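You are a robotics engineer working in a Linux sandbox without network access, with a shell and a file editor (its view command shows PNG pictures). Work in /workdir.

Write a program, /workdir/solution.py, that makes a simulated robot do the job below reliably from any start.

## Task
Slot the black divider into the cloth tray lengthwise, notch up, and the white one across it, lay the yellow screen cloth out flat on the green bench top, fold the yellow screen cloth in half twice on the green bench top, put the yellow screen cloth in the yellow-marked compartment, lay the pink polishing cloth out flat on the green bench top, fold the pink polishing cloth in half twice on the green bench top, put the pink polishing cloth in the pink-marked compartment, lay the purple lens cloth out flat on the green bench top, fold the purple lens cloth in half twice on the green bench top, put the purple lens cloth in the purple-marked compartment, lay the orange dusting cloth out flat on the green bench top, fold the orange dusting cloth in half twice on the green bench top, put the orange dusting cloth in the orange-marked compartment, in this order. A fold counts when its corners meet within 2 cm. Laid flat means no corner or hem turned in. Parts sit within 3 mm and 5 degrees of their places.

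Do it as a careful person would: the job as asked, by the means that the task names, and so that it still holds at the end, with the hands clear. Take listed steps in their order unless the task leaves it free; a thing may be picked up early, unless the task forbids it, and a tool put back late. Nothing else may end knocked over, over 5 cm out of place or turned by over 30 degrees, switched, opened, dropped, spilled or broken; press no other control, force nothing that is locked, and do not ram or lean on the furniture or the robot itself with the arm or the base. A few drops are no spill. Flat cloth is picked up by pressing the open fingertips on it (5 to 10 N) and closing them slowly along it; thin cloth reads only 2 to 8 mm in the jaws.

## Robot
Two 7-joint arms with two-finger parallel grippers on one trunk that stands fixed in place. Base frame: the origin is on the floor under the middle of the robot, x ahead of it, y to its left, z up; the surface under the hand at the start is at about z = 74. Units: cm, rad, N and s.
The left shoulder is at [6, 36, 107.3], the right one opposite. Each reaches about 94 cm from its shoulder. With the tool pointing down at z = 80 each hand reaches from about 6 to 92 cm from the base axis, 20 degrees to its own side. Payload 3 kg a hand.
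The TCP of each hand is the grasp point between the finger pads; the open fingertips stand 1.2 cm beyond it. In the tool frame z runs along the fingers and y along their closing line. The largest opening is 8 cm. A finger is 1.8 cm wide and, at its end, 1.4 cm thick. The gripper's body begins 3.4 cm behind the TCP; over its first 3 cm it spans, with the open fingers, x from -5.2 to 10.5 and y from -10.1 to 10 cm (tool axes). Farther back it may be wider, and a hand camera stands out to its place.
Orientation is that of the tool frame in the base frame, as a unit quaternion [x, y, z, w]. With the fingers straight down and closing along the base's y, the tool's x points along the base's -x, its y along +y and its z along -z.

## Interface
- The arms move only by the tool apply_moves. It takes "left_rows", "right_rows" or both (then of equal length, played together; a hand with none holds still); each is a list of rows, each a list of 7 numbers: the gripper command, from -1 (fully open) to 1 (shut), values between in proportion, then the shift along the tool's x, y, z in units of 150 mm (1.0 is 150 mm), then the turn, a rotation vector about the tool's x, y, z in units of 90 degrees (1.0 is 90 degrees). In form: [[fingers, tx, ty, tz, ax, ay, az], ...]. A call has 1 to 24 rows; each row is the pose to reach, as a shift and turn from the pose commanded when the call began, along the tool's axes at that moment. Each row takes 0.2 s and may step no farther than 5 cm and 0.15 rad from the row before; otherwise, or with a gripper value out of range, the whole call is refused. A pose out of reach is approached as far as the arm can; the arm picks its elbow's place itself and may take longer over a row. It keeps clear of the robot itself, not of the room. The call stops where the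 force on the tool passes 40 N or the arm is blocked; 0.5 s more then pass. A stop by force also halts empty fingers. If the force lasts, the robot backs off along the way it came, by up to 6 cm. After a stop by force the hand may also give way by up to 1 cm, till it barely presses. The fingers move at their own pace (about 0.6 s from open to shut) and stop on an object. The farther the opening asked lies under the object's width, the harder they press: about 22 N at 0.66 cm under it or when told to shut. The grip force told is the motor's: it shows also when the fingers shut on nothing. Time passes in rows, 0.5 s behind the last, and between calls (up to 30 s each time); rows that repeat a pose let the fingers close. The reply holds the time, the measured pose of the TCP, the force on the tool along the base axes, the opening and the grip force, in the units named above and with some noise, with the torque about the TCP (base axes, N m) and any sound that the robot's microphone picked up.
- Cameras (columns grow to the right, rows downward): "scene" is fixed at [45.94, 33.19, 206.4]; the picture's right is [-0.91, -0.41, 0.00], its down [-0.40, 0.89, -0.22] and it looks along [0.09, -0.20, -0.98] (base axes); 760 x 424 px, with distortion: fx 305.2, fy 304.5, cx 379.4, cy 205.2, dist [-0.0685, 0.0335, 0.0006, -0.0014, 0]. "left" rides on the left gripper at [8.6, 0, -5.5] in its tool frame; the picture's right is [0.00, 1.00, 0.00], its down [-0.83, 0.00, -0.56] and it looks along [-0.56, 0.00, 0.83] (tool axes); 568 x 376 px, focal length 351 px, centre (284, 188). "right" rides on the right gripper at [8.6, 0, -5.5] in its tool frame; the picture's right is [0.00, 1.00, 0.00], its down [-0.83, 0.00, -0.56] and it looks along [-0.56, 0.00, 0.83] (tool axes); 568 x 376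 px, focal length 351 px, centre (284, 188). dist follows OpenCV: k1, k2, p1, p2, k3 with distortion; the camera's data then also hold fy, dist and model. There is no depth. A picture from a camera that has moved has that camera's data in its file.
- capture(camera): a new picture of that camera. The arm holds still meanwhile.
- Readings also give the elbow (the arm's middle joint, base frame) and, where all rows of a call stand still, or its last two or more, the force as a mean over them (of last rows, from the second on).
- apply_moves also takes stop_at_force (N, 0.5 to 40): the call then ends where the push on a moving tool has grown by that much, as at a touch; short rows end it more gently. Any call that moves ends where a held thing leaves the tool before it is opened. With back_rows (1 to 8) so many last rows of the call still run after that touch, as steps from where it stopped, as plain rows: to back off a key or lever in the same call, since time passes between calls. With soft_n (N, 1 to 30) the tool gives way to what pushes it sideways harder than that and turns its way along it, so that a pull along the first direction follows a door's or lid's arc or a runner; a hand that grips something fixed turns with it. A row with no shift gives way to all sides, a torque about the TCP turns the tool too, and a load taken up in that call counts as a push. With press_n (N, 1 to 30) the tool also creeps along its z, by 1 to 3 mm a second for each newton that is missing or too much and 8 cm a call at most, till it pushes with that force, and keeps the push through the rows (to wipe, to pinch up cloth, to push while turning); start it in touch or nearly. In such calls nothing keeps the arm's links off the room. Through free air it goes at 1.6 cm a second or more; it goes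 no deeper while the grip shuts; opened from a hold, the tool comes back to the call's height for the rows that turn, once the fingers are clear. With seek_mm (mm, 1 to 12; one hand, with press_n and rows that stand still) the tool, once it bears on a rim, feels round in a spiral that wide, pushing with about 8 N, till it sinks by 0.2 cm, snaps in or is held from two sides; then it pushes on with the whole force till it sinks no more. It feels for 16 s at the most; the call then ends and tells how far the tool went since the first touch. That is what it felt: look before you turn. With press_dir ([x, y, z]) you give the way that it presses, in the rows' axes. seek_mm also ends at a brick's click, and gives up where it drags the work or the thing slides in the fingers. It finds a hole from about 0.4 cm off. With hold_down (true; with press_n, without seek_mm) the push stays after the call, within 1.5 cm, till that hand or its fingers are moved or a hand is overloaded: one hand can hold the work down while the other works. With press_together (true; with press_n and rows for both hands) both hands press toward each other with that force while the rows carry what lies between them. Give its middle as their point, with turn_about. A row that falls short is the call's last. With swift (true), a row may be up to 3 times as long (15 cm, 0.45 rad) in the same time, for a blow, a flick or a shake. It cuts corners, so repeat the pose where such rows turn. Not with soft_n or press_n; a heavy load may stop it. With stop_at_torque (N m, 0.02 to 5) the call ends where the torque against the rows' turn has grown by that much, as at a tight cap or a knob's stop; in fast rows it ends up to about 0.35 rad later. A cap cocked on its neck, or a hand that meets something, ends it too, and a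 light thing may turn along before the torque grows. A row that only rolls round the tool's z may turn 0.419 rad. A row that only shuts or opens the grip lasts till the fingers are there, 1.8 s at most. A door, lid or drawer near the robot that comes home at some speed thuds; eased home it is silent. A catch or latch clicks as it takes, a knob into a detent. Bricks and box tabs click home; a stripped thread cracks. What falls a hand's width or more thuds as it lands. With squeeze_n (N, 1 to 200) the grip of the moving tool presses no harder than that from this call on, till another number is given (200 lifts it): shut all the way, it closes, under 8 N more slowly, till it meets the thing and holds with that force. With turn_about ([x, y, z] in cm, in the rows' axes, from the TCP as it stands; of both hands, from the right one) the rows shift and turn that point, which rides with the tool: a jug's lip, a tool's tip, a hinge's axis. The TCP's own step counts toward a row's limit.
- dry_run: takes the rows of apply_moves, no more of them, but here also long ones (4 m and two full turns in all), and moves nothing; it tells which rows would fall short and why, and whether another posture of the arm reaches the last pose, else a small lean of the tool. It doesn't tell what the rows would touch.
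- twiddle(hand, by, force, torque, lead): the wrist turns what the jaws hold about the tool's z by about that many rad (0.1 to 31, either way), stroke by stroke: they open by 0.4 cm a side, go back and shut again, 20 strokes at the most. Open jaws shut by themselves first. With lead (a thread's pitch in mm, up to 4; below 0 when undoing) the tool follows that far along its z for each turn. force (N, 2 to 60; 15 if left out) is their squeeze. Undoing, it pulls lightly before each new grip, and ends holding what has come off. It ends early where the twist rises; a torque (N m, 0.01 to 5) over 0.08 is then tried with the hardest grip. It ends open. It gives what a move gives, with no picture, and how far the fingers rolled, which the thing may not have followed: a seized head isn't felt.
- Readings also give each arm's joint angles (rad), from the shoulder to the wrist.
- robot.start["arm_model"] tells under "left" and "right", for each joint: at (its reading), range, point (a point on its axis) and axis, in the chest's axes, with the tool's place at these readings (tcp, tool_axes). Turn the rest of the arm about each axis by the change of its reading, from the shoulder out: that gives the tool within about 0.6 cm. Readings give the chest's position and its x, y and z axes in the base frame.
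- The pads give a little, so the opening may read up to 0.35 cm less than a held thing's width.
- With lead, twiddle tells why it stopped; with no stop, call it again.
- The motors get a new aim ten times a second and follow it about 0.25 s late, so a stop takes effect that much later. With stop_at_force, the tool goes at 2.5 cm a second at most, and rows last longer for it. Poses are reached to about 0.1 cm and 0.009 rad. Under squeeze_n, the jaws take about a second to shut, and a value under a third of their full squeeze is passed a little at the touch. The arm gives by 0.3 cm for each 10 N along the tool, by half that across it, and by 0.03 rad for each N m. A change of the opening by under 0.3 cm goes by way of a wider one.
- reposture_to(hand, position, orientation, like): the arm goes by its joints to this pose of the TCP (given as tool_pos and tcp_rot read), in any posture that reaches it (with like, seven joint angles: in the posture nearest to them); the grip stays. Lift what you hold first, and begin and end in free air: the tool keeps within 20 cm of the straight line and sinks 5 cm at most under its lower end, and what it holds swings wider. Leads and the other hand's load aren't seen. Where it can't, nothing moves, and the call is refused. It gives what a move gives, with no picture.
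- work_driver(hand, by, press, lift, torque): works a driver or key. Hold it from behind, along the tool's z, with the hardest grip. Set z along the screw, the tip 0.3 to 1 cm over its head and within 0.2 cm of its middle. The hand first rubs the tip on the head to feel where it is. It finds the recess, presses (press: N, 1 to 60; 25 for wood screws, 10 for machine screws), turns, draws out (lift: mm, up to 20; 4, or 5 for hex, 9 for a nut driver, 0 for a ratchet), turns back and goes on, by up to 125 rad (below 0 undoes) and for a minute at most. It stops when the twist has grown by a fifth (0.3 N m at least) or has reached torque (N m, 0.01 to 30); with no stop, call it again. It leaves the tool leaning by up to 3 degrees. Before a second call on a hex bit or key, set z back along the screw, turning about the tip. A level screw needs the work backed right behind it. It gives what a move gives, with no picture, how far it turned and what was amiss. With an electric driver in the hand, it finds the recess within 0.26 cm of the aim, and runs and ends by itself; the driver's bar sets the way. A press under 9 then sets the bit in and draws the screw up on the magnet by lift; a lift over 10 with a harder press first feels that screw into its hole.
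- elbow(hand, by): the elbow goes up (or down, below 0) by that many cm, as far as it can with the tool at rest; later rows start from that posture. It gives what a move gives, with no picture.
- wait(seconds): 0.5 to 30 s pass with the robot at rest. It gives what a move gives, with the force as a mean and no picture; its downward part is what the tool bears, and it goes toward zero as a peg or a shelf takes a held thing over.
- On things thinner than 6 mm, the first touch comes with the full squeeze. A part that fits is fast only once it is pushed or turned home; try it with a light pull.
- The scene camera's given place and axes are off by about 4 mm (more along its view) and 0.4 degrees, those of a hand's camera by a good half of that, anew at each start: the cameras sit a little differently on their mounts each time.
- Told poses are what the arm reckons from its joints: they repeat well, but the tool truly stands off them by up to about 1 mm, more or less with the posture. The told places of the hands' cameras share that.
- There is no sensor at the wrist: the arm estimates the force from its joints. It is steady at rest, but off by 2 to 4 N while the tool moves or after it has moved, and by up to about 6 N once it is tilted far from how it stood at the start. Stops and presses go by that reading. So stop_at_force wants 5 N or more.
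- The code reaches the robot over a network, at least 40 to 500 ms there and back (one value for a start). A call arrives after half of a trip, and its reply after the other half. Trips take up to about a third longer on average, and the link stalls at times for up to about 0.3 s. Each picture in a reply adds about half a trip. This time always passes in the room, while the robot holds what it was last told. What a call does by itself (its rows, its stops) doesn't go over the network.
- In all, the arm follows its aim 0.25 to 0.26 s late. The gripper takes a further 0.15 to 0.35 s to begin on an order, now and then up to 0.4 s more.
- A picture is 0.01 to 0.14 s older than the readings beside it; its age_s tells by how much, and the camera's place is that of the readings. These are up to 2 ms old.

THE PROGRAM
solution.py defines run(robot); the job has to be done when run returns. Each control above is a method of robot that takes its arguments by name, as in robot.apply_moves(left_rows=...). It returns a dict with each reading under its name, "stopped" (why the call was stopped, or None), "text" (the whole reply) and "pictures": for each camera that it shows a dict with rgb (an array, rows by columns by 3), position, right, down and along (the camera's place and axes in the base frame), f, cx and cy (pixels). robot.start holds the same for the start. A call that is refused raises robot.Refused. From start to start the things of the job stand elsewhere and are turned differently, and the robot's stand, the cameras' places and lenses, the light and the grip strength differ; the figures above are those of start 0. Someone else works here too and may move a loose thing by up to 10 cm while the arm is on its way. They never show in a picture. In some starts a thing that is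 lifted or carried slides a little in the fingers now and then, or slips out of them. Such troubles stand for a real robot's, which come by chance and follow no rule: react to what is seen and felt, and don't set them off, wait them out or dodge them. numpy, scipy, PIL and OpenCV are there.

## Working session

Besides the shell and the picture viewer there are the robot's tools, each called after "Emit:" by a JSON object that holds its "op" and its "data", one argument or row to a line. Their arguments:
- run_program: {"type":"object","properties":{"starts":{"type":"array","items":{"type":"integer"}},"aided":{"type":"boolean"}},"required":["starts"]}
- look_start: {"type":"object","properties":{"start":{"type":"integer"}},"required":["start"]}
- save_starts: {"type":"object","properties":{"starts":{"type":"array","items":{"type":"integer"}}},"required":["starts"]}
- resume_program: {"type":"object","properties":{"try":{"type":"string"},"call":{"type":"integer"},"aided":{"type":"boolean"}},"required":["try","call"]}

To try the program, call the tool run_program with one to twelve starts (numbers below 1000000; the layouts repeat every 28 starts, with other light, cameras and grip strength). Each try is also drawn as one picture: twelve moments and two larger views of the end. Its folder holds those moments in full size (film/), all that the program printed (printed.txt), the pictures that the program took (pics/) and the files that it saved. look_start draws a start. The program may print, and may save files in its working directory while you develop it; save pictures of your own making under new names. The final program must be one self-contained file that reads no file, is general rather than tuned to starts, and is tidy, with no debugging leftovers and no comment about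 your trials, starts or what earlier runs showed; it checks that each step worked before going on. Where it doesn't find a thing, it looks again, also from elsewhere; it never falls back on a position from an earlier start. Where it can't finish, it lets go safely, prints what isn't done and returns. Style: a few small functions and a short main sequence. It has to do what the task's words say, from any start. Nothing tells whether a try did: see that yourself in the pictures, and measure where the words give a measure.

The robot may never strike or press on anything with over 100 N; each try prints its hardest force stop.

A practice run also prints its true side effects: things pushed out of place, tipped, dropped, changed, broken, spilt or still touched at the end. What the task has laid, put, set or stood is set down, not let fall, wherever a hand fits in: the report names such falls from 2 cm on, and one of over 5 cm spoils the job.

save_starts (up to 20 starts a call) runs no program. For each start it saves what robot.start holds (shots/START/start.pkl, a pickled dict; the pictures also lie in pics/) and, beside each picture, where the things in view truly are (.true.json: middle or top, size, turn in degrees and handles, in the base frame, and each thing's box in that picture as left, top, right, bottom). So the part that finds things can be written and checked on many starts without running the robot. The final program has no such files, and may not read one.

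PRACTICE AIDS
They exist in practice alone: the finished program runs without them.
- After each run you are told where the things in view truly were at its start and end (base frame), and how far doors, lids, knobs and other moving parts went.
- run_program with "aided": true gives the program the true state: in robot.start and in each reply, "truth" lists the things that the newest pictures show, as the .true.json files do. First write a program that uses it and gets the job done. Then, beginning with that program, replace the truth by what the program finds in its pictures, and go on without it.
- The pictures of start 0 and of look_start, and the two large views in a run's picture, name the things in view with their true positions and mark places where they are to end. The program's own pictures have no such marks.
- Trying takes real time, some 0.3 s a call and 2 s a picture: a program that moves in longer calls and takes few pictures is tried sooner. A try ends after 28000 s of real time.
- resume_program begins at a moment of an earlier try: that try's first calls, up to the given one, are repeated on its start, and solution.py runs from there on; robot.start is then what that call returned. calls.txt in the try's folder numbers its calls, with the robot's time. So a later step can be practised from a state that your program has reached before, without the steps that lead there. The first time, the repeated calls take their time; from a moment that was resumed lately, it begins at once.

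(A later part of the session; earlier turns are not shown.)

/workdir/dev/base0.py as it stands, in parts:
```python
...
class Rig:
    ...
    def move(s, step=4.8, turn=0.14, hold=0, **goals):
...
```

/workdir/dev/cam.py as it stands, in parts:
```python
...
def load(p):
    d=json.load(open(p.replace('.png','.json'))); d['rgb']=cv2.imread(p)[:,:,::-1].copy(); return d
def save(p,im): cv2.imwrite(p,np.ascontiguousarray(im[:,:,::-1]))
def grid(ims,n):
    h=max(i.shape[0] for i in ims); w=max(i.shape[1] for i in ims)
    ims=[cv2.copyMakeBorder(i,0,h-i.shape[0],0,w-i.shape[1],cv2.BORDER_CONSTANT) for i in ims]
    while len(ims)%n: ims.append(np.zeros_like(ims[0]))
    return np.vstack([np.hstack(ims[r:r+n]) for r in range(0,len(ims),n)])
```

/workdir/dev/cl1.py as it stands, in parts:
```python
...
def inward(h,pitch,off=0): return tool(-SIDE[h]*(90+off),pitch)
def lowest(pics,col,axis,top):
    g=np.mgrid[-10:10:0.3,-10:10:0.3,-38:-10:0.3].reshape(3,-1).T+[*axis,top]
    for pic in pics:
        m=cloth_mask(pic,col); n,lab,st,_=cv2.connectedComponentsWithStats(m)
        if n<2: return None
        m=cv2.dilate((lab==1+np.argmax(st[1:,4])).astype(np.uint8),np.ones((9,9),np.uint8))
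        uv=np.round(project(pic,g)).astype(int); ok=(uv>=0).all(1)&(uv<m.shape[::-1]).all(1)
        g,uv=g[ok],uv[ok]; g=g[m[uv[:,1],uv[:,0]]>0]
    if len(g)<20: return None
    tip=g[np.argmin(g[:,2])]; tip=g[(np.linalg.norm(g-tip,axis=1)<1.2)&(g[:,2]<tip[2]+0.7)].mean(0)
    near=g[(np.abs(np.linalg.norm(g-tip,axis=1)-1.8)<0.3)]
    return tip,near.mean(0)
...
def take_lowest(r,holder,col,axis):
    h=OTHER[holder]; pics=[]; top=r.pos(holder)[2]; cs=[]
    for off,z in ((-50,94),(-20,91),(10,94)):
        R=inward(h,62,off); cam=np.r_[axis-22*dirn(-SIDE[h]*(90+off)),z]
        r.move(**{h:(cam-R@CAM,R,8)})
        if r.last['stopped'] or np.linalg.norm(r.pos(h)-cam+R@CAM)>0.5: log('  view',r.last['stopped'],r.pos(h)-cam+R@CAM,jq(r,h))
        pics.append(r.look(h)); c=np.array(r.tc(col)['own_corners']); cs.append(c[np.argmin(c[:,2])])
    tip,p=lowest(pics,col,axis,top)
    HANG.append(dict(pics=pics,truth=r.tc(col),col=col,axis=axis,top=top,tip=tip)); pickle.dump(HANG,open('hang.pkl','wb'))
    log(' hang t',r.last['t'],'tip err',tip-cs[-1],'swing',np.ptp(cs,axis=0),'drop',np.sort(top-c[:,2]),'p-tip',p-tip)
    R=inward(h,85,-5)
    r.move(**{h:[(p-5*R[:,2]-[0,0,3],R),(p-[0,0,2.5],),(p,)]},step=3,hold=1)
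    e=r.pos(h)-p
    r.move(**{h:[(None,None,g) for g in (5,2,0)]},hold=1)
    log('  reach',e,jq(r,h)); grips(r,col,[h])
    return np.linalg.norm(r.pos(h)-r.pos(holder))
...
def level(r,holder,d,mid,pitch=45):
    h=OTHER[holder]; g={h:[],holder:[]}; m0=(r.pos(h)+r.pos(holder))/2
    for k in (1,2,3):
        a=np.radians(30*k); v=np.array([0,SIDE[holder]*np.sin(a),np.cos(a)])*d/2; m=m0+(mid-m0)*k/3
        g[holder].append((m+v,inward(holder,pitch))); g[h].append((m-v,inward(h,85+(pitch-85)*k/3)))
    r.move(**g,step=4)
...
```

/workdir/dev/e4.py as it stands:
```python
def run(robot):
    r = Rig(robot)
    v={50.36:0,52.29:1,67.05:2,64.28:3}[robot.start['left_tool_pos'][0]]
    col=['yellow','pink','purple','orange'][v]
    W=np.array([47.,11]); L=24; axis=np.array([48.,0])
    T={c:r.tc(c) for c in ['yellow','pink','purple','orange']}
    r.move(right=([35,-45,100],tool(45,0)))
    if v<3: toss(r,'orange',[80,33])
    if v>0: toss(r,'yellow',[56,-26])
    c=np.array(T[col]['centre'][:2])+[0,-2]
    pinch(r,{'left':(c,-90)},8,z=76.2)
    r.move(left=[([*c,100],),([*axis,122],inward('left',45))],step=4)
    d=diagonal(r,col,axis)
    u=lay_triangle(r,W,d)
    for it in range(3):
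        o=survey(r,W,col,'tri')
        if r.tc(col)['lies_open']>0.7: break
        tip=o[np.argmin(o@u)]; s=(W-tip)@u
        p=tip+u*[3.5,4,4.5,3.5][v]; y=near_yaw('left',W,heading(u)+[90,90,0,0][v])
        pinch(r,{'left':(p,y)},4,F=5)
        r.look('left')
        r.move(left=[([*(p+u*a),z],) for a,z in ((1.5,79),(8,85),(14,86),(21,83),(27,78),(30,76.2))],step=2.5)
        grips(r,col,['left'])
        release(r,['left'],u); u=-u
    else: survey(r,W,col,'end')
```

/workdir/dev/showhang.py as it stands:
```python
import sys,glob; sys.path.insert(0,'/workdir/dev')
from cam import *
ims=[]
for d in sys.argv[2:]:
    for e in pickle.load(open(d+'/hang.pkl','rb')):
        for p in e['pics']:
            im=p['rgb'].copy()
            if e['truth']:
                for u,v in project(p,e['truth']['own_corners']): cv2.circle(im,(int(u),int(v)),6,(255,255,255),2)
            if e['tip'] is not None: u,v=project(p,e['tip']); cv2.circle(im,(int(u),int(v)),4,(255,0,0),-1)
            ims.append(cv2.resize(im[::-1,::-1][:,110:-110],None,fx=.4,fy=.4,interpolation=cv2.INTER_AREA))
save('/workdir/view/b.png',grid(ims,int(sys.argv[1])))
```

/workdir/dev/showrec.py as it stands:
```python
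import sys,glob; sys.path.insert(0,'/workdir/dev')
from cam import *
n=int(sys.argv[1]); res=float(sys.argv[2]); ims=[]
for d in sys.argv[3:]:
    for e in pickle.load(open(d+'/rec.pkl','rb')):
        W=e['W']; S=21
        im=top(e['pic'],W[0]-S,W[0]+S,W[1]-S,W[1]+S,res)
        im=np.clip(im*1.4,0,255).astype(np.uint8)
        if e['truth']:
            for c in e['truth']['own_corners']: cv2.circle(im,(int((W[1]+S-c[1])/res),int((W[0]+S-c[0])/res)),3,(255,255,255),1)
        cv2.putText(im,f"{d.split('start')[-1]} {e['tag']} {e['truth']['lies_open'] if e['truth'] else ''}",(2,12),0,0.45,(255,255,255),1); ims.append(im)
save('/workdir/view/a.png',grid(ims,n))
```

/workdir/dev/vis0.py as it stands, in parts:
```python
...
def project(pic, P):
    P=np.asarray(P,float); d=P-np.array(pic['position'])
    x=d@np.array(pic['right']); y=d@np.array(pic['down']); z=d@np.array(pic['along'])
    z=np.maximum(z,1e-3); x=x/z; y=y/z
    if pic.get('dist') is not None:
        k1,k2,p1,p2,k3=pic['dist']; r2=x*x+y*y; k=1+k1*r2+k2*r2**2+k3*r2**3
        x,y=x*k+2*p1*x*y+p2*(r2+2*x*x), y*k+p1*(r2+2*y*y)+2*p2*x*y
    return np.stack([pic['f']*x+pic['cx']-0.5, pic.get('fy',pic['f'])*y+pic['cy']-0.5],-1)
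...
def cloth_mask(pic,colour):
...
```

```bash
cd /workdir; ds=$(ls -d runs/* | tail -4); for d in $ds; do echo $d; cat $d/log.txt; done;  python3 dev/showrec.py 6 0.16 $(for d in $ds; do [ -f $d/rec.pkl ] && echo $d; done); python3 dev/showhang.py 12 $(for d in $ds; do [ -f $d/hang.pkl ] && echo $d; done)
```

```text
runs/009_start0
  pinch 9.1 [(0.75, 75.65, 5.7)] 
  pinch 5.7 [(1.15, 75.53, 4.3)] 
  view None [ -1.38 -20.59   0.72] [-0.97 -1.72  1.07  3.03  1.57  1.76 -1.53]
runs/009_start1
  pinch 9.0 [(0.7, 76.16, 6.5)] 
  pinch 10.6 [(0.46, 75.55, 6.0)] 
  view None [ -1.51 -20.59   0.67] [-0.97 -1.72  1.07  3.03  1.56  1.77 -1.52]
runs/009_start12
  pinch 9.7 [(0.85, 75.48, 6.8)] 
  pinch 6.1 [(0.41, 75.96, 4.7)] 
  pinch 9.5 [(0.82, 75.84, 9.2)] 
  view None [ -1.43 -20.58   0.66] [-0.96 -1.72  1.07  3.03  1.57  1.76 -1.52]
runs/009_start17
  pinch 8.7 [(0.79, 75.88, 6.3)] 
  pinch 9.1 [(0.83, 76.04, 6.1)] 
  pinch 9.1 [(0.43, 75.52, 6.3)] 
  view None [ -1.41 -20.54   0.64] [-0.96 -1.72  1.08  3.03  1.57  1.76 -1.52]Traceback (most recent call last):
  File "/workdir/dev/showrec.py", line 12, in <module>
    save('/workdir/view/a.png',grid(ims,n))
                               ~~~~^^^^^^^
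  File "/workdir/dev/cam.py", line 20, in grid
    h=max(i.shape[0] for i in ims); w=max(i.shape[1] for i in ims)
ValueError: max() iterable argument is empty
Traceback (most recent call last):
  File "/workdir/dev/showhang.py", line 12, in <module>
    save('/workdir/view/b.png',grid(ims,int(sys.argv[1])))
                               ~~~~^^^^^^^^^^^^^^^^^^^^^^
  File "/workdir/dev/cam.py", line 20, in grid
    h=max(i.shape[0] for i in ims); w=max(i.shape[1] for i in ims)
ValueError: max() iterable argument is empty
```

View /workdir/view/a.png

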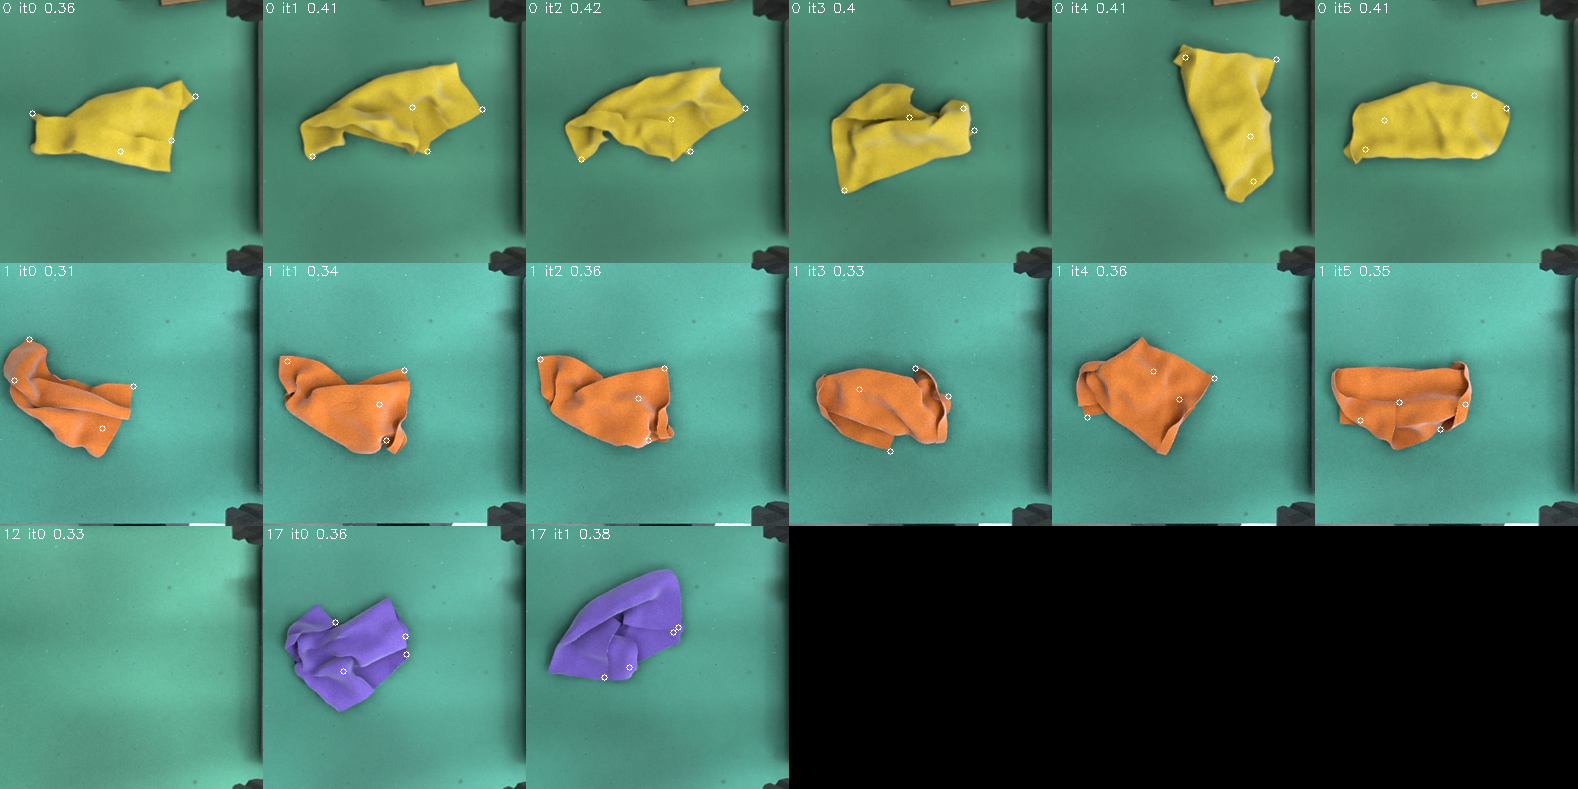

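View /workdir/view/b.png

```text
The path /workdir/view/b.png does not exist. Please provide a valid path.
```

```bash
cd /workdir; cat > dev/kin.py <<'E'
import numpy as np, pickle
from scipy.spatial.transform import Rotation as Rot
M=pickle.load(open('/workdir/shots/0/start.pkl','rb'))['arm_model']
DOWN=np.diag([-1.,1,-1])
def tool(yaw=0.0, pitch=0.0, roll=0.0): return Rot.from_euler('ZYX', [yaw, -pitch, roll], degrees=True).as_matrix() @ DOWN
def fk(h,q):
    m=M[h]; R=np.eye(3); t=np.array([0,0,107.3]); P=[];A=[]
    for i in range(7):
        p=np.array(m['point'][i]); a=np.array(m['axis'][i]); a/=np.linalg.norm(a)
        P.append(R@p+t); A.append(R@a)
        Q=Rot.from_rotvec(a*(q[i]-m['at'][i])).as_matrix(); t=t+R@(p-Q@p); R=R@Q
    return R@m['tcp']+t, R@np.array(m['tool_axes']).T, np.array(P), np.array(A)
def ik(h,q,p,R,it=30):
    q=np.array(q,float); lim=np.array(M[h]['range'])
    for _ in range(it):
        x,Q,P,A=fk(h,q); e=np.r_[(p-x)/100,Rot.from_matrix(R@Q.T).as_rotvec()*0.3]
        if np.abs(e).max()<2e-4: break
        J=np.vstack([np.cross(A,x-P).T/100,A.T*0.3])
        free=np.ones(7)
        for _ in range(3):
            Jf=J*free; dq=Jf.T@np.linalg.solve(Jf@Jf.T+1e-4*np.eye(6),e)
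            bad=((q<=lim[:,0]+1e-6)&(dq<0))|((q>=lim[:,1]-1e-6)&(dq>0))
            if not bad.any(): break
            free[bad]=0
        q=np.clip(q+dq*min(1,0.2/np.abs(dq).max()),lim[:,0],lim[:,1])
    return q,np.abs(e).max()*100
def track(h,q,p,R):
    x,Q,_,_=fk(h,q); rv=Rot.from_matrix(R@Q.T).as_rotvec(); p=np.array(p,float)
    n=int(max(np.linalg.norm(p-x)/3,np.linalg.norm(rv)/0.1))+1
    for a in np.arange(1,n+1)/n: q,e=ik(h,q,x+a*(p-x),Rot.from_rotvec(a*rv).as_matrix()@Q)
    return q,e
E
python3 - <<'E'
import sys; sys.path.insert(0,'/workdir/dev')
from kin import *
np.set_printoptions(precision=2,suppress=True,linewidth=200)
print(track('right',M['right']['at'],[42,-22,98],tool(90,56)), [0.888, -0.419, -0.86, 2.772, 0.962, 0.846, -2.241])
print(track('left',M['left']['at'],[36.6,17.6,75.3],tool(90)), [0.714, 0.347, -0.052, 2.77, 0.494, 0.031, 1.744])
CAM=np.array([8.6,0,-5.5])
def dirn(a): return np.array([np.cos(np.radians(a)),np.sin(np.radians(a))])
for ax,y0 in (((54,0),75),((50,0),85),((58,0),80)):
  axis=np.array(ax); h='right'; q=M[h]['at']; print(ax,y0)
  seq=[]
  for off,z in ((-22,97),(22,97),(0,92)):
    R=tool(y0+off*0.7,62); seq.append((np.r_[axis-24*dirn(y0+off),z]-R@CAM,R))
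  seq+=[([*axis,94],tool(y0,85)),([*(axis-16*dirn(90)),108],tool(90,45)),([*axis,126],tool(90,45))]
  for p,R in seq:
    q,e=track(h,q,p,R); print(q,round(e,2),fk(h,q)[2][3])
E
```

```text
(array([ 0.89, -0.42, -0.87,  2.77,  0.96,  0.85, -2.24]), np.float64(0.00031053602177166795)) [0.888, -0.419, -0.86, 2.772, 0.962, 0.846, -2.241]
(array([ 0.55,  0.34, -0.  ,  2.79,  0.05,  0.01,  2.08]), np.float64(0.013886511023635249)) [0.714, 0.347, -0.052, 2.77, 0.494, 0.031, 1.744]
(54, 0) 75
[ 1.82 -1.02 -1.29  2.93  0.54 -0.49 -1.45] 0.0 [ 20.11 -58.88 125.84]
[ 1.87 -0.9  -1.61  2.35  0.32  0.57 -1.7 ] 0.0 [ 21.13 -57.45 126.73]
[ 1.78 -1.01 -1.55  2.71  0.44  0.03 -1.74] 0.01 [ 19.5  -60.44 124.25]
[ 2.23 -1.73 -1.75  2.43  0.16 -0.24 -1.96] 0.02 [ 31.33 -55.59 100.91]
[ 1.6  -0.62 -1.29  2.37  0.24  0.72 -1.45] 0.0 [ 14.38 -52.21 134.38]
[ 1.85 -0.37 -1.18  1.93  0.36  0.91 -1.12] 0.0 [ 15.71 -42.26 137.85]
(50, 0) 85
[ 1.63 -1.04 -1.15  2.91  0.93 -0.18 -1.89] 0.0 [ 15.15 -60.96 126.26]
[ 1.94 -0.69 -1.69  2.26  0.55  0.83 -1.93] 0.0 [ 21.11 -52.54 131.06]
[ 1.72 -0.78 -1.5   2.63  0.79  0.38 -2.08] 0.01 [ 17.41 -56.37 130.13]
[ 2.2  -1.54 -1.69  2.41  0.89  0.02 -2.52] 0.0 [ 31.29 -56.66 107.32]
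[ 1.29 -0.5  -1.    2.48  0.49  0.75 -1.61] 0.0 [  9.53 -48.72 137.17]
[ 1.4  -0.32 -0.77  2.04  0.52  0.91 -1.19] 0.0 [ 10.93 -41.19 139.16]
(58, 0) 80
[ 1.25 -0.32 -0.83  2.61  1.8   0.45 -2.4 ] 0.0 [ 10.31 -42.36 139.04]
[ 0.99  0.47 -1.02  1.99  1.46  1.56 -2.29] 0.0 [ 21.94 -24.6  133.42]
[ 1.24  0.22 -1.11  2.38  1.62  1.16 -2.39] 0.0 [ 16.4  -28.3  137.28]
[ 1.09  0.58 -0.76  2.2   2.21  1.51 -2.52] 0.0 [ 21.42 -18.85 130.42]
[ 1.42 -0.05 -1.24  2.18  0.88  1.03 -1.89] 0.01 [ 13.86 -36.11 139.  ]
[ 1.5   0.02 -1.08  1.75  0.81  1.14 -1.41] 0.0 [ 13.56 -31.9  138.8 ]
```

```bash
cd /workdir; python3 - <<'E'
import sys; sys.path.insert(0,'/workdir/dev')
from kin import *
np.set_printoptions(precision=2,suppress=True,linewidth=200)
CAM=np.array([8.6,0,-5.5])
def dirn(a): return np.array([np.cos(np.radians(a)),np.sin(np.radians(a))])
for ax,y0 in (((50,0),100),((48,0),110)):
  axis=np.array(ax); h='right'; q=M[h]['at']; print(ax,y0)
  seq=[([50,-25,100],tool(y0,0))]
  for off,z in ((25,99),(-25,99),(0,95)):
    R=tool(y0+off*0.45,62); seq.append((np.r_[axis-24*dirn(y0+off),z]-R@CAM,R))
  seq+=[([*axis,96],tool(y0,90)),([*(axis-16*dirn(90)),108],tool(90,45)),([*axis,128],tool(90,45)),([*(axis-16*dirn(90)),108],tool(90,45))]
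  for k in range(3):
   for p,R in seq[(k>0):]:
    q,e=track(h,q,p,R)
    if k!=1: print(q,round(e,2),fk(h,q)[2][3])
E
```

```text
(50, 0) 100
[ 0.28 -0.19 -0.04  2.48 -0.01  0.85 -1.49] 0.0 [  8.26 -35.65 139.88]
[ 0.23  0.34 -0.11  1.86  1.07  1.48 -2.24] 0.0 [ 24.06 -32.66 134.31]
[ 0.28 -0.31 -0.08  2.66  1.33  1.06 -2.24] 0.0 [  4.58 -37.08 139.91]
[ 0.25  0.1  -0.14  2.3   1.19  1.27 -2.36] 0.0 [ 17.26 -34.31 137.91]
[ 0.31  0.4   0.02  2.23  1.7   1.49 -2.64] 0.0 [ 24.93 -29.79 133.18]
[ 0.26 -0.25 -0.06  2.43  0.94  1.01 -1.91] 0.0 [  6.35 -36.38 139.95]
[ 0.36 -0.21  0.14  1.96  0.81  1.11 -1.35] 0.0 [  6.79 -34.52 139.91]
[ 0.27 -0.25 -0.06  2.43  0.94  1.01 -1.91] 0.0 [  6.35 -36.38 139.95]
[ 0.24  0.34 -0.12  1.85  1.07  1.49 -2.24] 0.0 [ 24.05 -32.57 134.3 ]
[ 0.29 -0.31 -0.09  2.66  1.33  1.06 -2.24] 0.0 [  4.6  -37.19 139.91]
[ 0.26  0.1  -0.15  2.3   1.2   1.27 -2.36] 0.0 [ 17.25 -34.28 137.91]
[ 0.32  0.4   0.01  2.23  1.7   1.49 -2.64] 0.0 [ 24.89 -29.66 133.18]
[ 0.28 -0.25 -0.07  2.43  0.93  1.01 -1.9 ] 0.0 [  6.36 -36.47 139.95]
[ 0.37 -0.21  0.12  1.96  0.8   1.1  -1.34] 0.0 [  6.83 -34.58 139.92]
[ 0.28 -0.25 -0.07  2.43  0.93  1.01 -1.9 ] 0.0 [  6.37 -36.48 139.95]
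(48, 0) 110
[ 0.3  -0.19 -0.06  2.48 -0.01  0.85 -1.66] 0.0 [  8.29 -35.77 139.88]
[ 0.23  0.43 -0.08  1.71  0.99  1.61 -2.26] 0.0 [ 26.33 -31.84 132.52]
[ 0.24 -0.21 -0.11  2.56  1.18  1.23 -2.29] 0.0 [  7.6  -36.51 139.91]
[ 0.23  0.19 -0.13  2.17  1.08  1.4  -2.38] 0.0 [ 19.9  -33.75 136.77]
[ 0.28  0.43  0.05  2.18  1.54  1.57 -2.61] 0.0 [ 25.85 -29.9  132.51]
[ 0.24 -0.31 -0.02  2.49  0.95  1.01 -1.9 ] 0.0 [  4.36 -36.54 139.91]
[ 0.32 -0.27  0.18  2.02  0.82  1.1  -1.34] 0.0 [  4.93 -34.78 139.92]
[ 0.24 -0.31 -0.02  2.49  0.95  1.01 -1.9 ] 0.0 [  4.36 -36.55 139.91]
[ 0.2   0.43 -0.03  1.71  0.97  1.6  -2.25] 0.0 [ 26.38 -32.21 132.53]
[ 0.2  -0.21 -0.07  2.56  1.19  1.24 -2.29] 0.0 [  7.56 -36.24 139.92]
[ 0.19  0.19 -0.08  2.17  1.07  1.39 -2.38] 0.0 [ 19.92 -33.99 136.77]
[ 0.24  0.43  0.09  2.18  1.53  1.55 -2.61] 0.0 [ 26.   -30.35 132.49]
[ 0.19 -0.31  0.02  2.49  0.96  1.02 -1.91] 0.0 [  4.28 -36.14 139.91]
[ 0.27 -0.27  0.22  2.01  0.84  1.11 -1.35] 0.0 [  4.77 -34.47 139.9 ]
[ 0.19 -0.31  0.02  2.49  0.96  1.02 -1.91] 0.0 [  4.29 -36.15 139.91]
```

```bash
cd /workdir
python3 - <<'E'
s=open('/workdir/dev/cl1.py').read()
s=s.replace("""    for off,z in ((-50,94),(-20,91),(10,94)):
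        R=inward(h,62,off); cam=np.r_[axis-22*dirn(-SIDE[h]*(90+off)),z]""","""    z=100
    for off,dz in ((25,0),(-25,1),(0,-3)):
        if len(pics)==1:
            g=np.mgrid[-8:8:0.3,-38:-8:0.3].reshape(2,-1).T; P=np.r_[axis,top]+g[:,:1]*np.array(pics[0]['right'])+g[:,1:]*[0,0,1]
            uv=project(pics[0],P).astype(int); ok=(uv>=0).all(1)&(uv<[568,376]).all(1); m=cloth_mask(pics[0],col)
            z=P[ok][m[uv[ok,1],uv[ok,0]]>0][:,2].min()
        R=inward(h,62,12+off*0.45); cam=np.r_[axis-24*dirn(-SIDE[h]*(102+off)),z+dz]""")
s=s.replace("R=inward(h,85,-5)","R=inward(h,90,12)").replace("-38:-10:0.3","-38:-7:0.3").replace("85+(pitch-85)","90+(pitch-90)")
open('/workdir/dev/cl1.py','w').write(s)
s=open('/workdir/dev/e4.py').read()
s=s.replace("r.move(right=([35,-45,100],tool(45,0)))","r.move(right=([50,-58,104],tool(80,0)))").replace("[48.,0]","[50.,0]")
s=s.replace("r.move(left=[([*c,100],),([*axis,122],inward('left',45))],step=4)","r.move(left=[([*c,100],),([*axis,122],inward('left',45))],right=[([55,-30,100],tool(100)),([55,-25,105],tool(110,50))],step=4)")
s=s.replace("c=np.array(T[col]['centre'][:2])+[0,-2]","c=np.array(T[col]['centre'][:2])+[0,-4]")
open('/workdir/dev/e4.py','w').write(s)
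E
cat dev/base0.py dev/vis0.py dev/cl0.py dev/cl1.py dev/e4.py > solution.py; rm view/a.png
```

```text
(no output)
```

Emit:
{"op": "run_program", "data": {
  "starts": [0,12,17],
  "aided": true
}}

```text
start 0: the program crashed; ended at 69 s after 23 calls; force stops 0; side effects: none; picture: runs/010_start0/film.png
truly, at the start (base frame, cm): black divider middle [67.7, -9.7, 76.5], turned -82.0 degrees; white divider middle [72.9, -8.9, 76.5], turned -82.0 degrees; yellow screen cloth middle [35.2, 27.4, 75.7], its own corners [[38.9, 26.5, 74.1], [34.3, 35.1, 74.1], [31.3, 21.8, 74.6], [36.6, 16.1, 74.2]], 22% lying open; green bench top top [63.0, 2.5, 74.0], turned 90.0 degrees; yellow-marked compartment top [36.3, -22.8, 74.4], turned -90.0 degrees; pink polishing cloth middle [37.8, 51.6, 75.8], its own corners [[39.9, 44.9, 74.1], [32.3, 53.0, 74.1], [33.4, 63.5, 74.1], [42.4, 48.2, 74.2]], 38% lying open; pink-marked compartment top [53.7, -22.8, 74.4], turned -90.0 degrees; purple lens cloth middle [61.0, 49.8, 75.4], its own corners [[62.9, 53.8, 74.1], [56.7, 59.9, 74.1], [47.9, 46.8, 76.1], [59.7, 43.5, 74.1]], 40% lying open; purple-marked compartment top [36.3, -39.2, 74.4], turned -90.0 degrees; orange dusting cloth middle [63.4, 23.1, 75.5], its own corners [[59.5, 16.4, 74.1], [54.2, 22.7, 74.1], [57.7, 34.4, 74.2], [76.5, 25.1, 74.1]], 42% lying open; orange-marked compartment top [53.7, -39.2, 74.4], turned -90.0 degrees; cloth tray middle [45.0, -31.0, 76.0], turned -90.0 degrees; divider stand middle [70.3, -9.3, 75.0], turned -82.0 degrees
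truly, at the end (base frame, cm): black divider middle [67.7, -9.7, 76.5], turned -82.0 degrees; white divider middle [72.9, -8.9, 76.5], turned -82.0 degrees; yellow screen cloth middle [52.2, 0.4, 76.1], its own corners [[45.8, 6.5, 74.1], [44.7, 2.3, 74.1], [46.2, 1.8, 74.1], [56.9, 4.4, 74.1]], 24% lying open; green bench top top [63.0, 2.5, 74.0], turned 90.0 degrees; yellow-marked compartment top [36.3, -22.8, 74.4], turned -90.0 degrees; pink polishing cloth middle [37.8, 51.6, 75.8], its own corners [[39.9, 44.9, 74.1], [32.3, 53.0, 74.1], [33.4, 63.5, 74.1], [42.4, 48.2, 74.2]], 38% lying open; pink-marked compartment top [53.7, -22.8, 74.4], turned -90.0 degrees; purple lens cloth middle [61.0, 49.8, 75.4], its own corners [[62.9, 53.8, 74.1], [56.7, 59.9, 74.1], [47.9, 46.8, 76.1], [59.7, 43.5, 74.1]], 40% lying open; purple-marked compartment top [36.3, -39.2, 74.4], turned -90.0 degrees; orange dusting cloth middle [79.4, 33.2, 77.0], its own corners [[79.3, 28.5, 74.1], [72.6, 29.8, 74.1], [77.4, 37.0, 74.1], [86.5, 31.8, 74.1]], 19% lying open; orange-marked compartment top [53.7, -39.2, 74.4], turned -90.0 degrees; divider stand middle [70.3, -9.3, 75.0], turned -82.0 degrees; cloth tray middle [45.0, -31.0, 76.0], turned -90.0 degrees
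Traceback (most recent call last):
  File "solution.py", line 279, in run
    d=diagonal(r,col,axis)
  File "solution.py", line 249, in diagonal
    d=take_lowest(r,holder,col,axis)
  File "solution.py", line 224, in take_lowest
    z=P[ok][m[uv[ok,1],uv[ok,0]]>0][:,2].min()
ValueError: zero-size array to reduction operation minimum which has no identity

start 12: the program crashed; ended at 90 s after 28 calls; force stops 0; side effects: none; picture: runs/010_start12/film.png
truly, at the start (base frame, cm): black divider middle [68.8, -0.5, 76.5], turned -89.0 degrees; white divider middle [74.0, -0.4, 76.5], turned -89.0 degrees; yellow screen cloth middle [35.2, 27.4, 75.7], its own corners [[38.9, 26.5, 74.1], [34.3, 35.1, 74.1], [31.3, 21.8, 74.6], [36.6, 16.1, 74.2]], 22% lying open; green bench top top [63.0, 2.5, 74.0], turned 90.0 degrees; yellow-marked compartment top [36.3, -22.8, 74.4], turned -90.0 degrees; pink polishing cloth middle [37.9, 51.6, 75.8], its own corners [[39.9, 44.9, 74.1], [32.4, 53.0, 74.1], [33.5, 63.5, 74.1], [42.5, 48.2, 74.2]], 38% lying open; pink-marked compartment top [53.7, -22.8, 74.4], turned -90.0 degrees; purple lens cloth middle [63.2, 50.3, 75.3], its own corners [[65.6, 53.7, 74.1], [60.1, 61.3, 74.1], [49.9, 46.6, 74.1], [62.9, 42.6, 74.1]], 43% lying open; orange dusting cloth middle [66.4, 24.8, 75.4], its own corners [[63.5, 17.2, 74.4], [58.8, 23.2, 74.1], [59.0, 36.1, 74.6], [78.7, 28.7, 74.2]], 43% lying open; orange-marked compartment top [53.7, -39.2, 74.4], turned -90.0 degrees; cloth tray middle [45.0, -31.0, 76.0], turned -90.0 degrees; divider stand middle [71.4, -0.4, 75.0], turned -89.0 degrees
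truly, at the end (base frame, cm): black divider middle [68.8, -0.5, 76.5], turned -89.0 degrees; white divider middle [74.0, -0.4, 76.5], turned -89.0 degrees; yellow screen cloth middle [56.9, -23.7, 76.9], its own corners [[55.1, -29.1, 74.5], [57.6, -18.0, 74.5], [51.9, -25.9, 74.5], [64.8, -25.7, 75.9]], 19% lying open; green bench top top [63.0, 2.5, 74.0], turned 90.0 degrees; yellow-marked compartment top [36.3, -22.8, 74.4], turned -90.0 degrees; pink polishing cloth middle [47.3, 1.0, 75.9], its own corners [[54.6, 0.7, 74.7], [40.0, 6.0, 74.1], [47.3, -11.1, 74.5], [43.0, 2.2, 74.1]], 27% lying open; pink-marked compartment top [53.7, -22.8, 74.4], turned -90.0 degrees; purple lens cloth middle [63.2, 50.3, 75.3], its own corners [[65.6, 53.7, 74.1], [60.1, 61.3, 74.1], [49.9, 46.6, 74.1], [62.9, 42.6, 74.1]], 43% lying open; purple-marked compartment top [36.3, -39.2, 74.4], turned -90.0 degrees; orange dusting cloth middle [79.5, 35.0, 76.8], its own corners [[80.1, 32.0, 74.1], [76.3, 31.8, 74.1], [75.2, 33.7, 74.1], [82.6, 34.7, 74.1]], 18% lying open; orange-marked compartment top [53.7, -39.2, 74.4], turned -90.0 degrees; divider stand middle [71.4, -0.4, 75.0], turned -89.0 degrees; cloth tray middle [45.0, -31.0, 76.0], turned -90.0 degrees
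Traceback (most recent call last):
  File "solution.py", line 279, in run
    d=diagonal(r,col,axis)
  File "solution.py", line 249, in diagonal
    d=take_lowest(r,holder,col,axis)
  File "solution.py", line 224, in take_lowest
    z=P[ok][m[uv[ok,1],uv[ok,0]]>0][:,2].min()
ValueError: zero-size array to reduction operation minimum which has no identity

start 17: the program crashed; ended at 73 s after 28 calls; force stops 0; side effects: none; picture: runs/010_start17/film.png
truly, at the start (base frame, cm): black divider middle [68.6, -7.6, 76.5], turned -95.0 degrees; white divider middle [73.8, -8.0, 76.5], turned -95.0 degrees; yellow screen cloth middle [35.2, 27.4, 75.7], its own corners [[38.9, 26.5, 74.1], [34.3, 35.1, 74.1], [31.3, 21.8, 74.6], [36.6, 16.1, 74.2]], 22% lying open; green bench top top [63.0, 2.5, 74.0], turned 90.0 degrees; yellow-marked compartment top [36.3, -22.8, 74.4], turned -90.0 degrees; pink polishing cloth middle [37.9, 51.6, 75.8], its own corners [[39.9, 44.9, 74.1], [32.4, 53.0, 74.1], [33.5, 63.5, 74.1], [42.5, 48.2, 74.2]], 38% lying open; pink-marked compartment top [53.7, -22.8, 74.4], turned -90.0 degrees; purple lens cloth middle [60.6, 54.2, 75.7], its own corners [[62.8, 56.2, 74.1], [56.8, 64.9, 75.6], [55.6, 56.0, 76.1], [62.6, 47.1, 74.1]], 36% lying open; purple-marked compartment top [36.3, -39.2, 74.4], turned -90.0 degrees; orange dusting cloth middle [63.7, 23.3, 75.4], its own corners [[61.2, 16.1, 74.3], [57.1, 21.6, 74.1], [53.0, 31.2, 74.2], [75.2, 29.0, 74.1]], 42% lying open; orange-marked compartment top [53.7, -39.2, 74.4], turned -90.0 degrees; cloth tray middle [45.0, -31.0, 76.0], turned -90.0 degrees; divider stand middle [71.2, -7.8, 75.0], turned -95.0 degrees
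truly, at the end (base frame, cm): black divider middle [68.6, -7.6, 76.5], turned -95.0 degrees; white divider middle [73.8, -8.0, 76.5], turned -95.0 degrees; yellow screen cloth middle [56.6, -24.6, 77.1], its own corners [[52.7, -29.2, 74.5], [60.0, -17.8, 74.5], [52.8, -27.1, 74.6], [63.2, -23.3, 76.9]], 20% lying open; green bench top top [63.0, 2.5, 74.0], turned 90.0 degrees; yellow-marked compartment top [36.3, -22.8, 74.4], turned -90.0 degrees; pink polishing cloth middle [37.9, 51.6, 75.8], its own corners [[39.9, 44.9, 74.1], [32.4, 53.0, 74.1], [33.5, 63.5, 74.1], [42.5, 48.2, 74.2]], 38% lying open; purple lens cloth middle [50.9, 4.6, 75.3], its own corners [[52.2, -8.8, 74.1], [59.1, -1.2, 76.2], [41.0, 11.0, 74.1], [57.9, 6.0, 74.1]], 39% lying open; purple-marked compartment top [36.3, -39.2, 74.4], turned -90.0 degrees; orange dusting cloth middle [80.0, 32.1, 76.3], its own corners [[81.5, 25.5, 74.1], [79.0, 31.4, 74.1], [73.0, 32.1, 74.1], [85.2, 37.9, 74.1]], 27% lying open; divider stand middle [71.2, -7.8, 75.0], turned -95.0 degrees; cloth tray middle [45.0, -31.0, 76.0], turned -90.0 degrees
Traceback (most recent call last):
  File "solution.py", line 279, in run
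    d=diagonal(r,col,axis)
  File "solution.py", line 249, in diagonal
    d=take_lowest(r,holder,col,axis)
  File "solution.py", line 224, in take_lowest
    z=P[ok][m[uv[ok,1],uv[ok,0]]>0][:,2].min()
ValueError: zero-size array to reduction operation minimum which has no identity
```

```bash
cd /workdir; ds=$(ls -d runs/* | tail -3); for d in $ds; do echo $d; cat $d/log.txt; done;  python3 dev/showrec.py 6 0.16 $(for d in $ds; do [ -f $d/rec.pkl ] && echo $d; done); python3 dev/showhang.py 12 $(for d in $ds; do [ -f $d/hang.pkl ] && echo $d; done)
```

```text
runs/010_start0
  pinch 9.0 [(0.7, 75.51, 6.8)] 
  pinch 5.7 [(0.42, 75.39, 5.6)] 
 hang t 46.4 tip err [-5.61 -6.28  0.  ] swing [0.1 0.2 0.1] drop [-0.55  0.05 14.05 16.05] p-tip [0.22 0.05 0.79]
  reach [-0.23 -0.06  0.05] [ 0.37  0.16  0.01  2.27  1.7   1.46 -2.44]
  grips [(0.21, array([-1.15, -0.88, -1.63]))] 
  d 15.33397860961075
runs/010_start12
  pinch 10.4 [(0.65, 75.45, 6.0)] 
  pinch 10.4 [(0.71, 76.01, 4.2)] 
  pinch 4.7 [(0.65, 75.54, 6.0)] 
 hang t 72.4 tip err [-0.33 -3.19  1.41] swing [0.1 0.2 0.1] drop [ 0.  10.3 14.8 18. ] p-tip [0.12 0.3  1.26]
  reach [-0.13 -0.02  0.09] [ 0.35  0.22 -0.07  2.2   1.63  1.54 -2.41]
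  grips [(0.17, array([ 2.67, -0.11,  3.15]))] 
  d 15.44127585402191
runs/010_start17
  pinch 8.3 [(0.76, 76.11, 6.3)] 
  pinch 4.5 [(0.4, 76.1, 5.9)] 
  pinch 5.6 [(0.36, 76.22, 7.4)] 
 hang t 59.1 tip err [ 3.27 -5.87  0.45] swing [0.3 0.2 0. ] drop [ 4.33  8.73 15.13 15.63] p-tip [0.04 0.43 1.02]
  reach [ 0.13 -0.07 -0.11] [ 0.45  0.16 -0.13  2.24  1.66  1.51 -2.41]
  grips [(0.18, array([ 1.04,  0.02, -0.75]))] 
  d 14.317702329633748Traceback (most recent call last):
  File "/workdir/dev/showrec.py", line 12, in <module>
    save('/workdir/view/a.png',grid(ims,n))
                               ~~~~^^^^^^^
  File "/workdir/dev/cam.py", line 20, in grid
    h=max(i.shape[0] for i in ims); w=max(i.shape[1] for i in ims)
ValueError: max() iterable argument is empty
```

View /workdir/view/a.png

```text
The path /workdir/view/a.png does not exist. Please provide a valid path.
```

View /workdir/view/b.png

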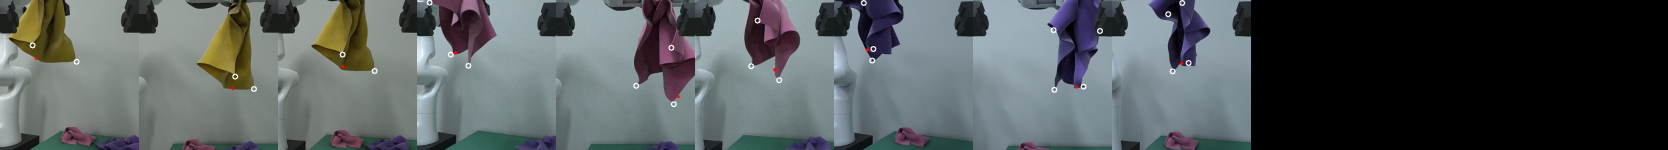

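```bash
cd /workdir; tail -9 runs/010_start0/calls.txt; ls runs/010_start0/film runs/010_start0/pics | tr '\n' ' '; python3 - <<'E'
import sys; sys.path.insert(0,'dev')
from cam import *
exec(open('dev/vis0.py').read())
ims=[]
for d in ('010_start12','010_start17'):
    e=pickle.load(open(f'runs/{d}/hang.pkl','rb'))[0]
    for p in e['pics'][1:]:
        im=p['rgb'].copy(); cs,_=cv2.findContours(cloth_mask(p,e['col']),0,1); cv2.drawContours(im,cs,-1,(0,255,0),1)
        ims.append(im[::-1,::-1][:290,130:470])
import glob
for f in sorted(glob.glob('runs/010_start0/film/*'))[8:]: ims.append(cv2.resize(cv2.imread(f)[:,:,::-1],(340,250),interpolation=cv2.INTER_AREA))
save('view/a.png',grid(ims,4))
E
```

```text
15 46.4 s apply_moves
16 46.9 s capture
17 50.7 s apply_moves
18 57.9 s apply_moves
19 60.3 s apply_moves
20 61.9 s apply_moves
21 65.6 s apply_moves
22 67.8 s apply_moves
23 68.2 s capture
runs/010_start0/film: 00_0s.png 01_5s.png 02_16s.png 03_23s.png 04_28s.png 05_34s.png 06_34s.png 07_41s.png 08_46s.png 09_58s.png 10_66s.png 11_69s.png  runs/010_start0/pics: 000_left.json 000_left.png 000_right.json 000_right.png 000_scene.json 000_scene.png 018_right.json 018_right.png 020_right.json 020_right.png 023_right.json 023_right.png 032_right.json 032_right.png 
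```

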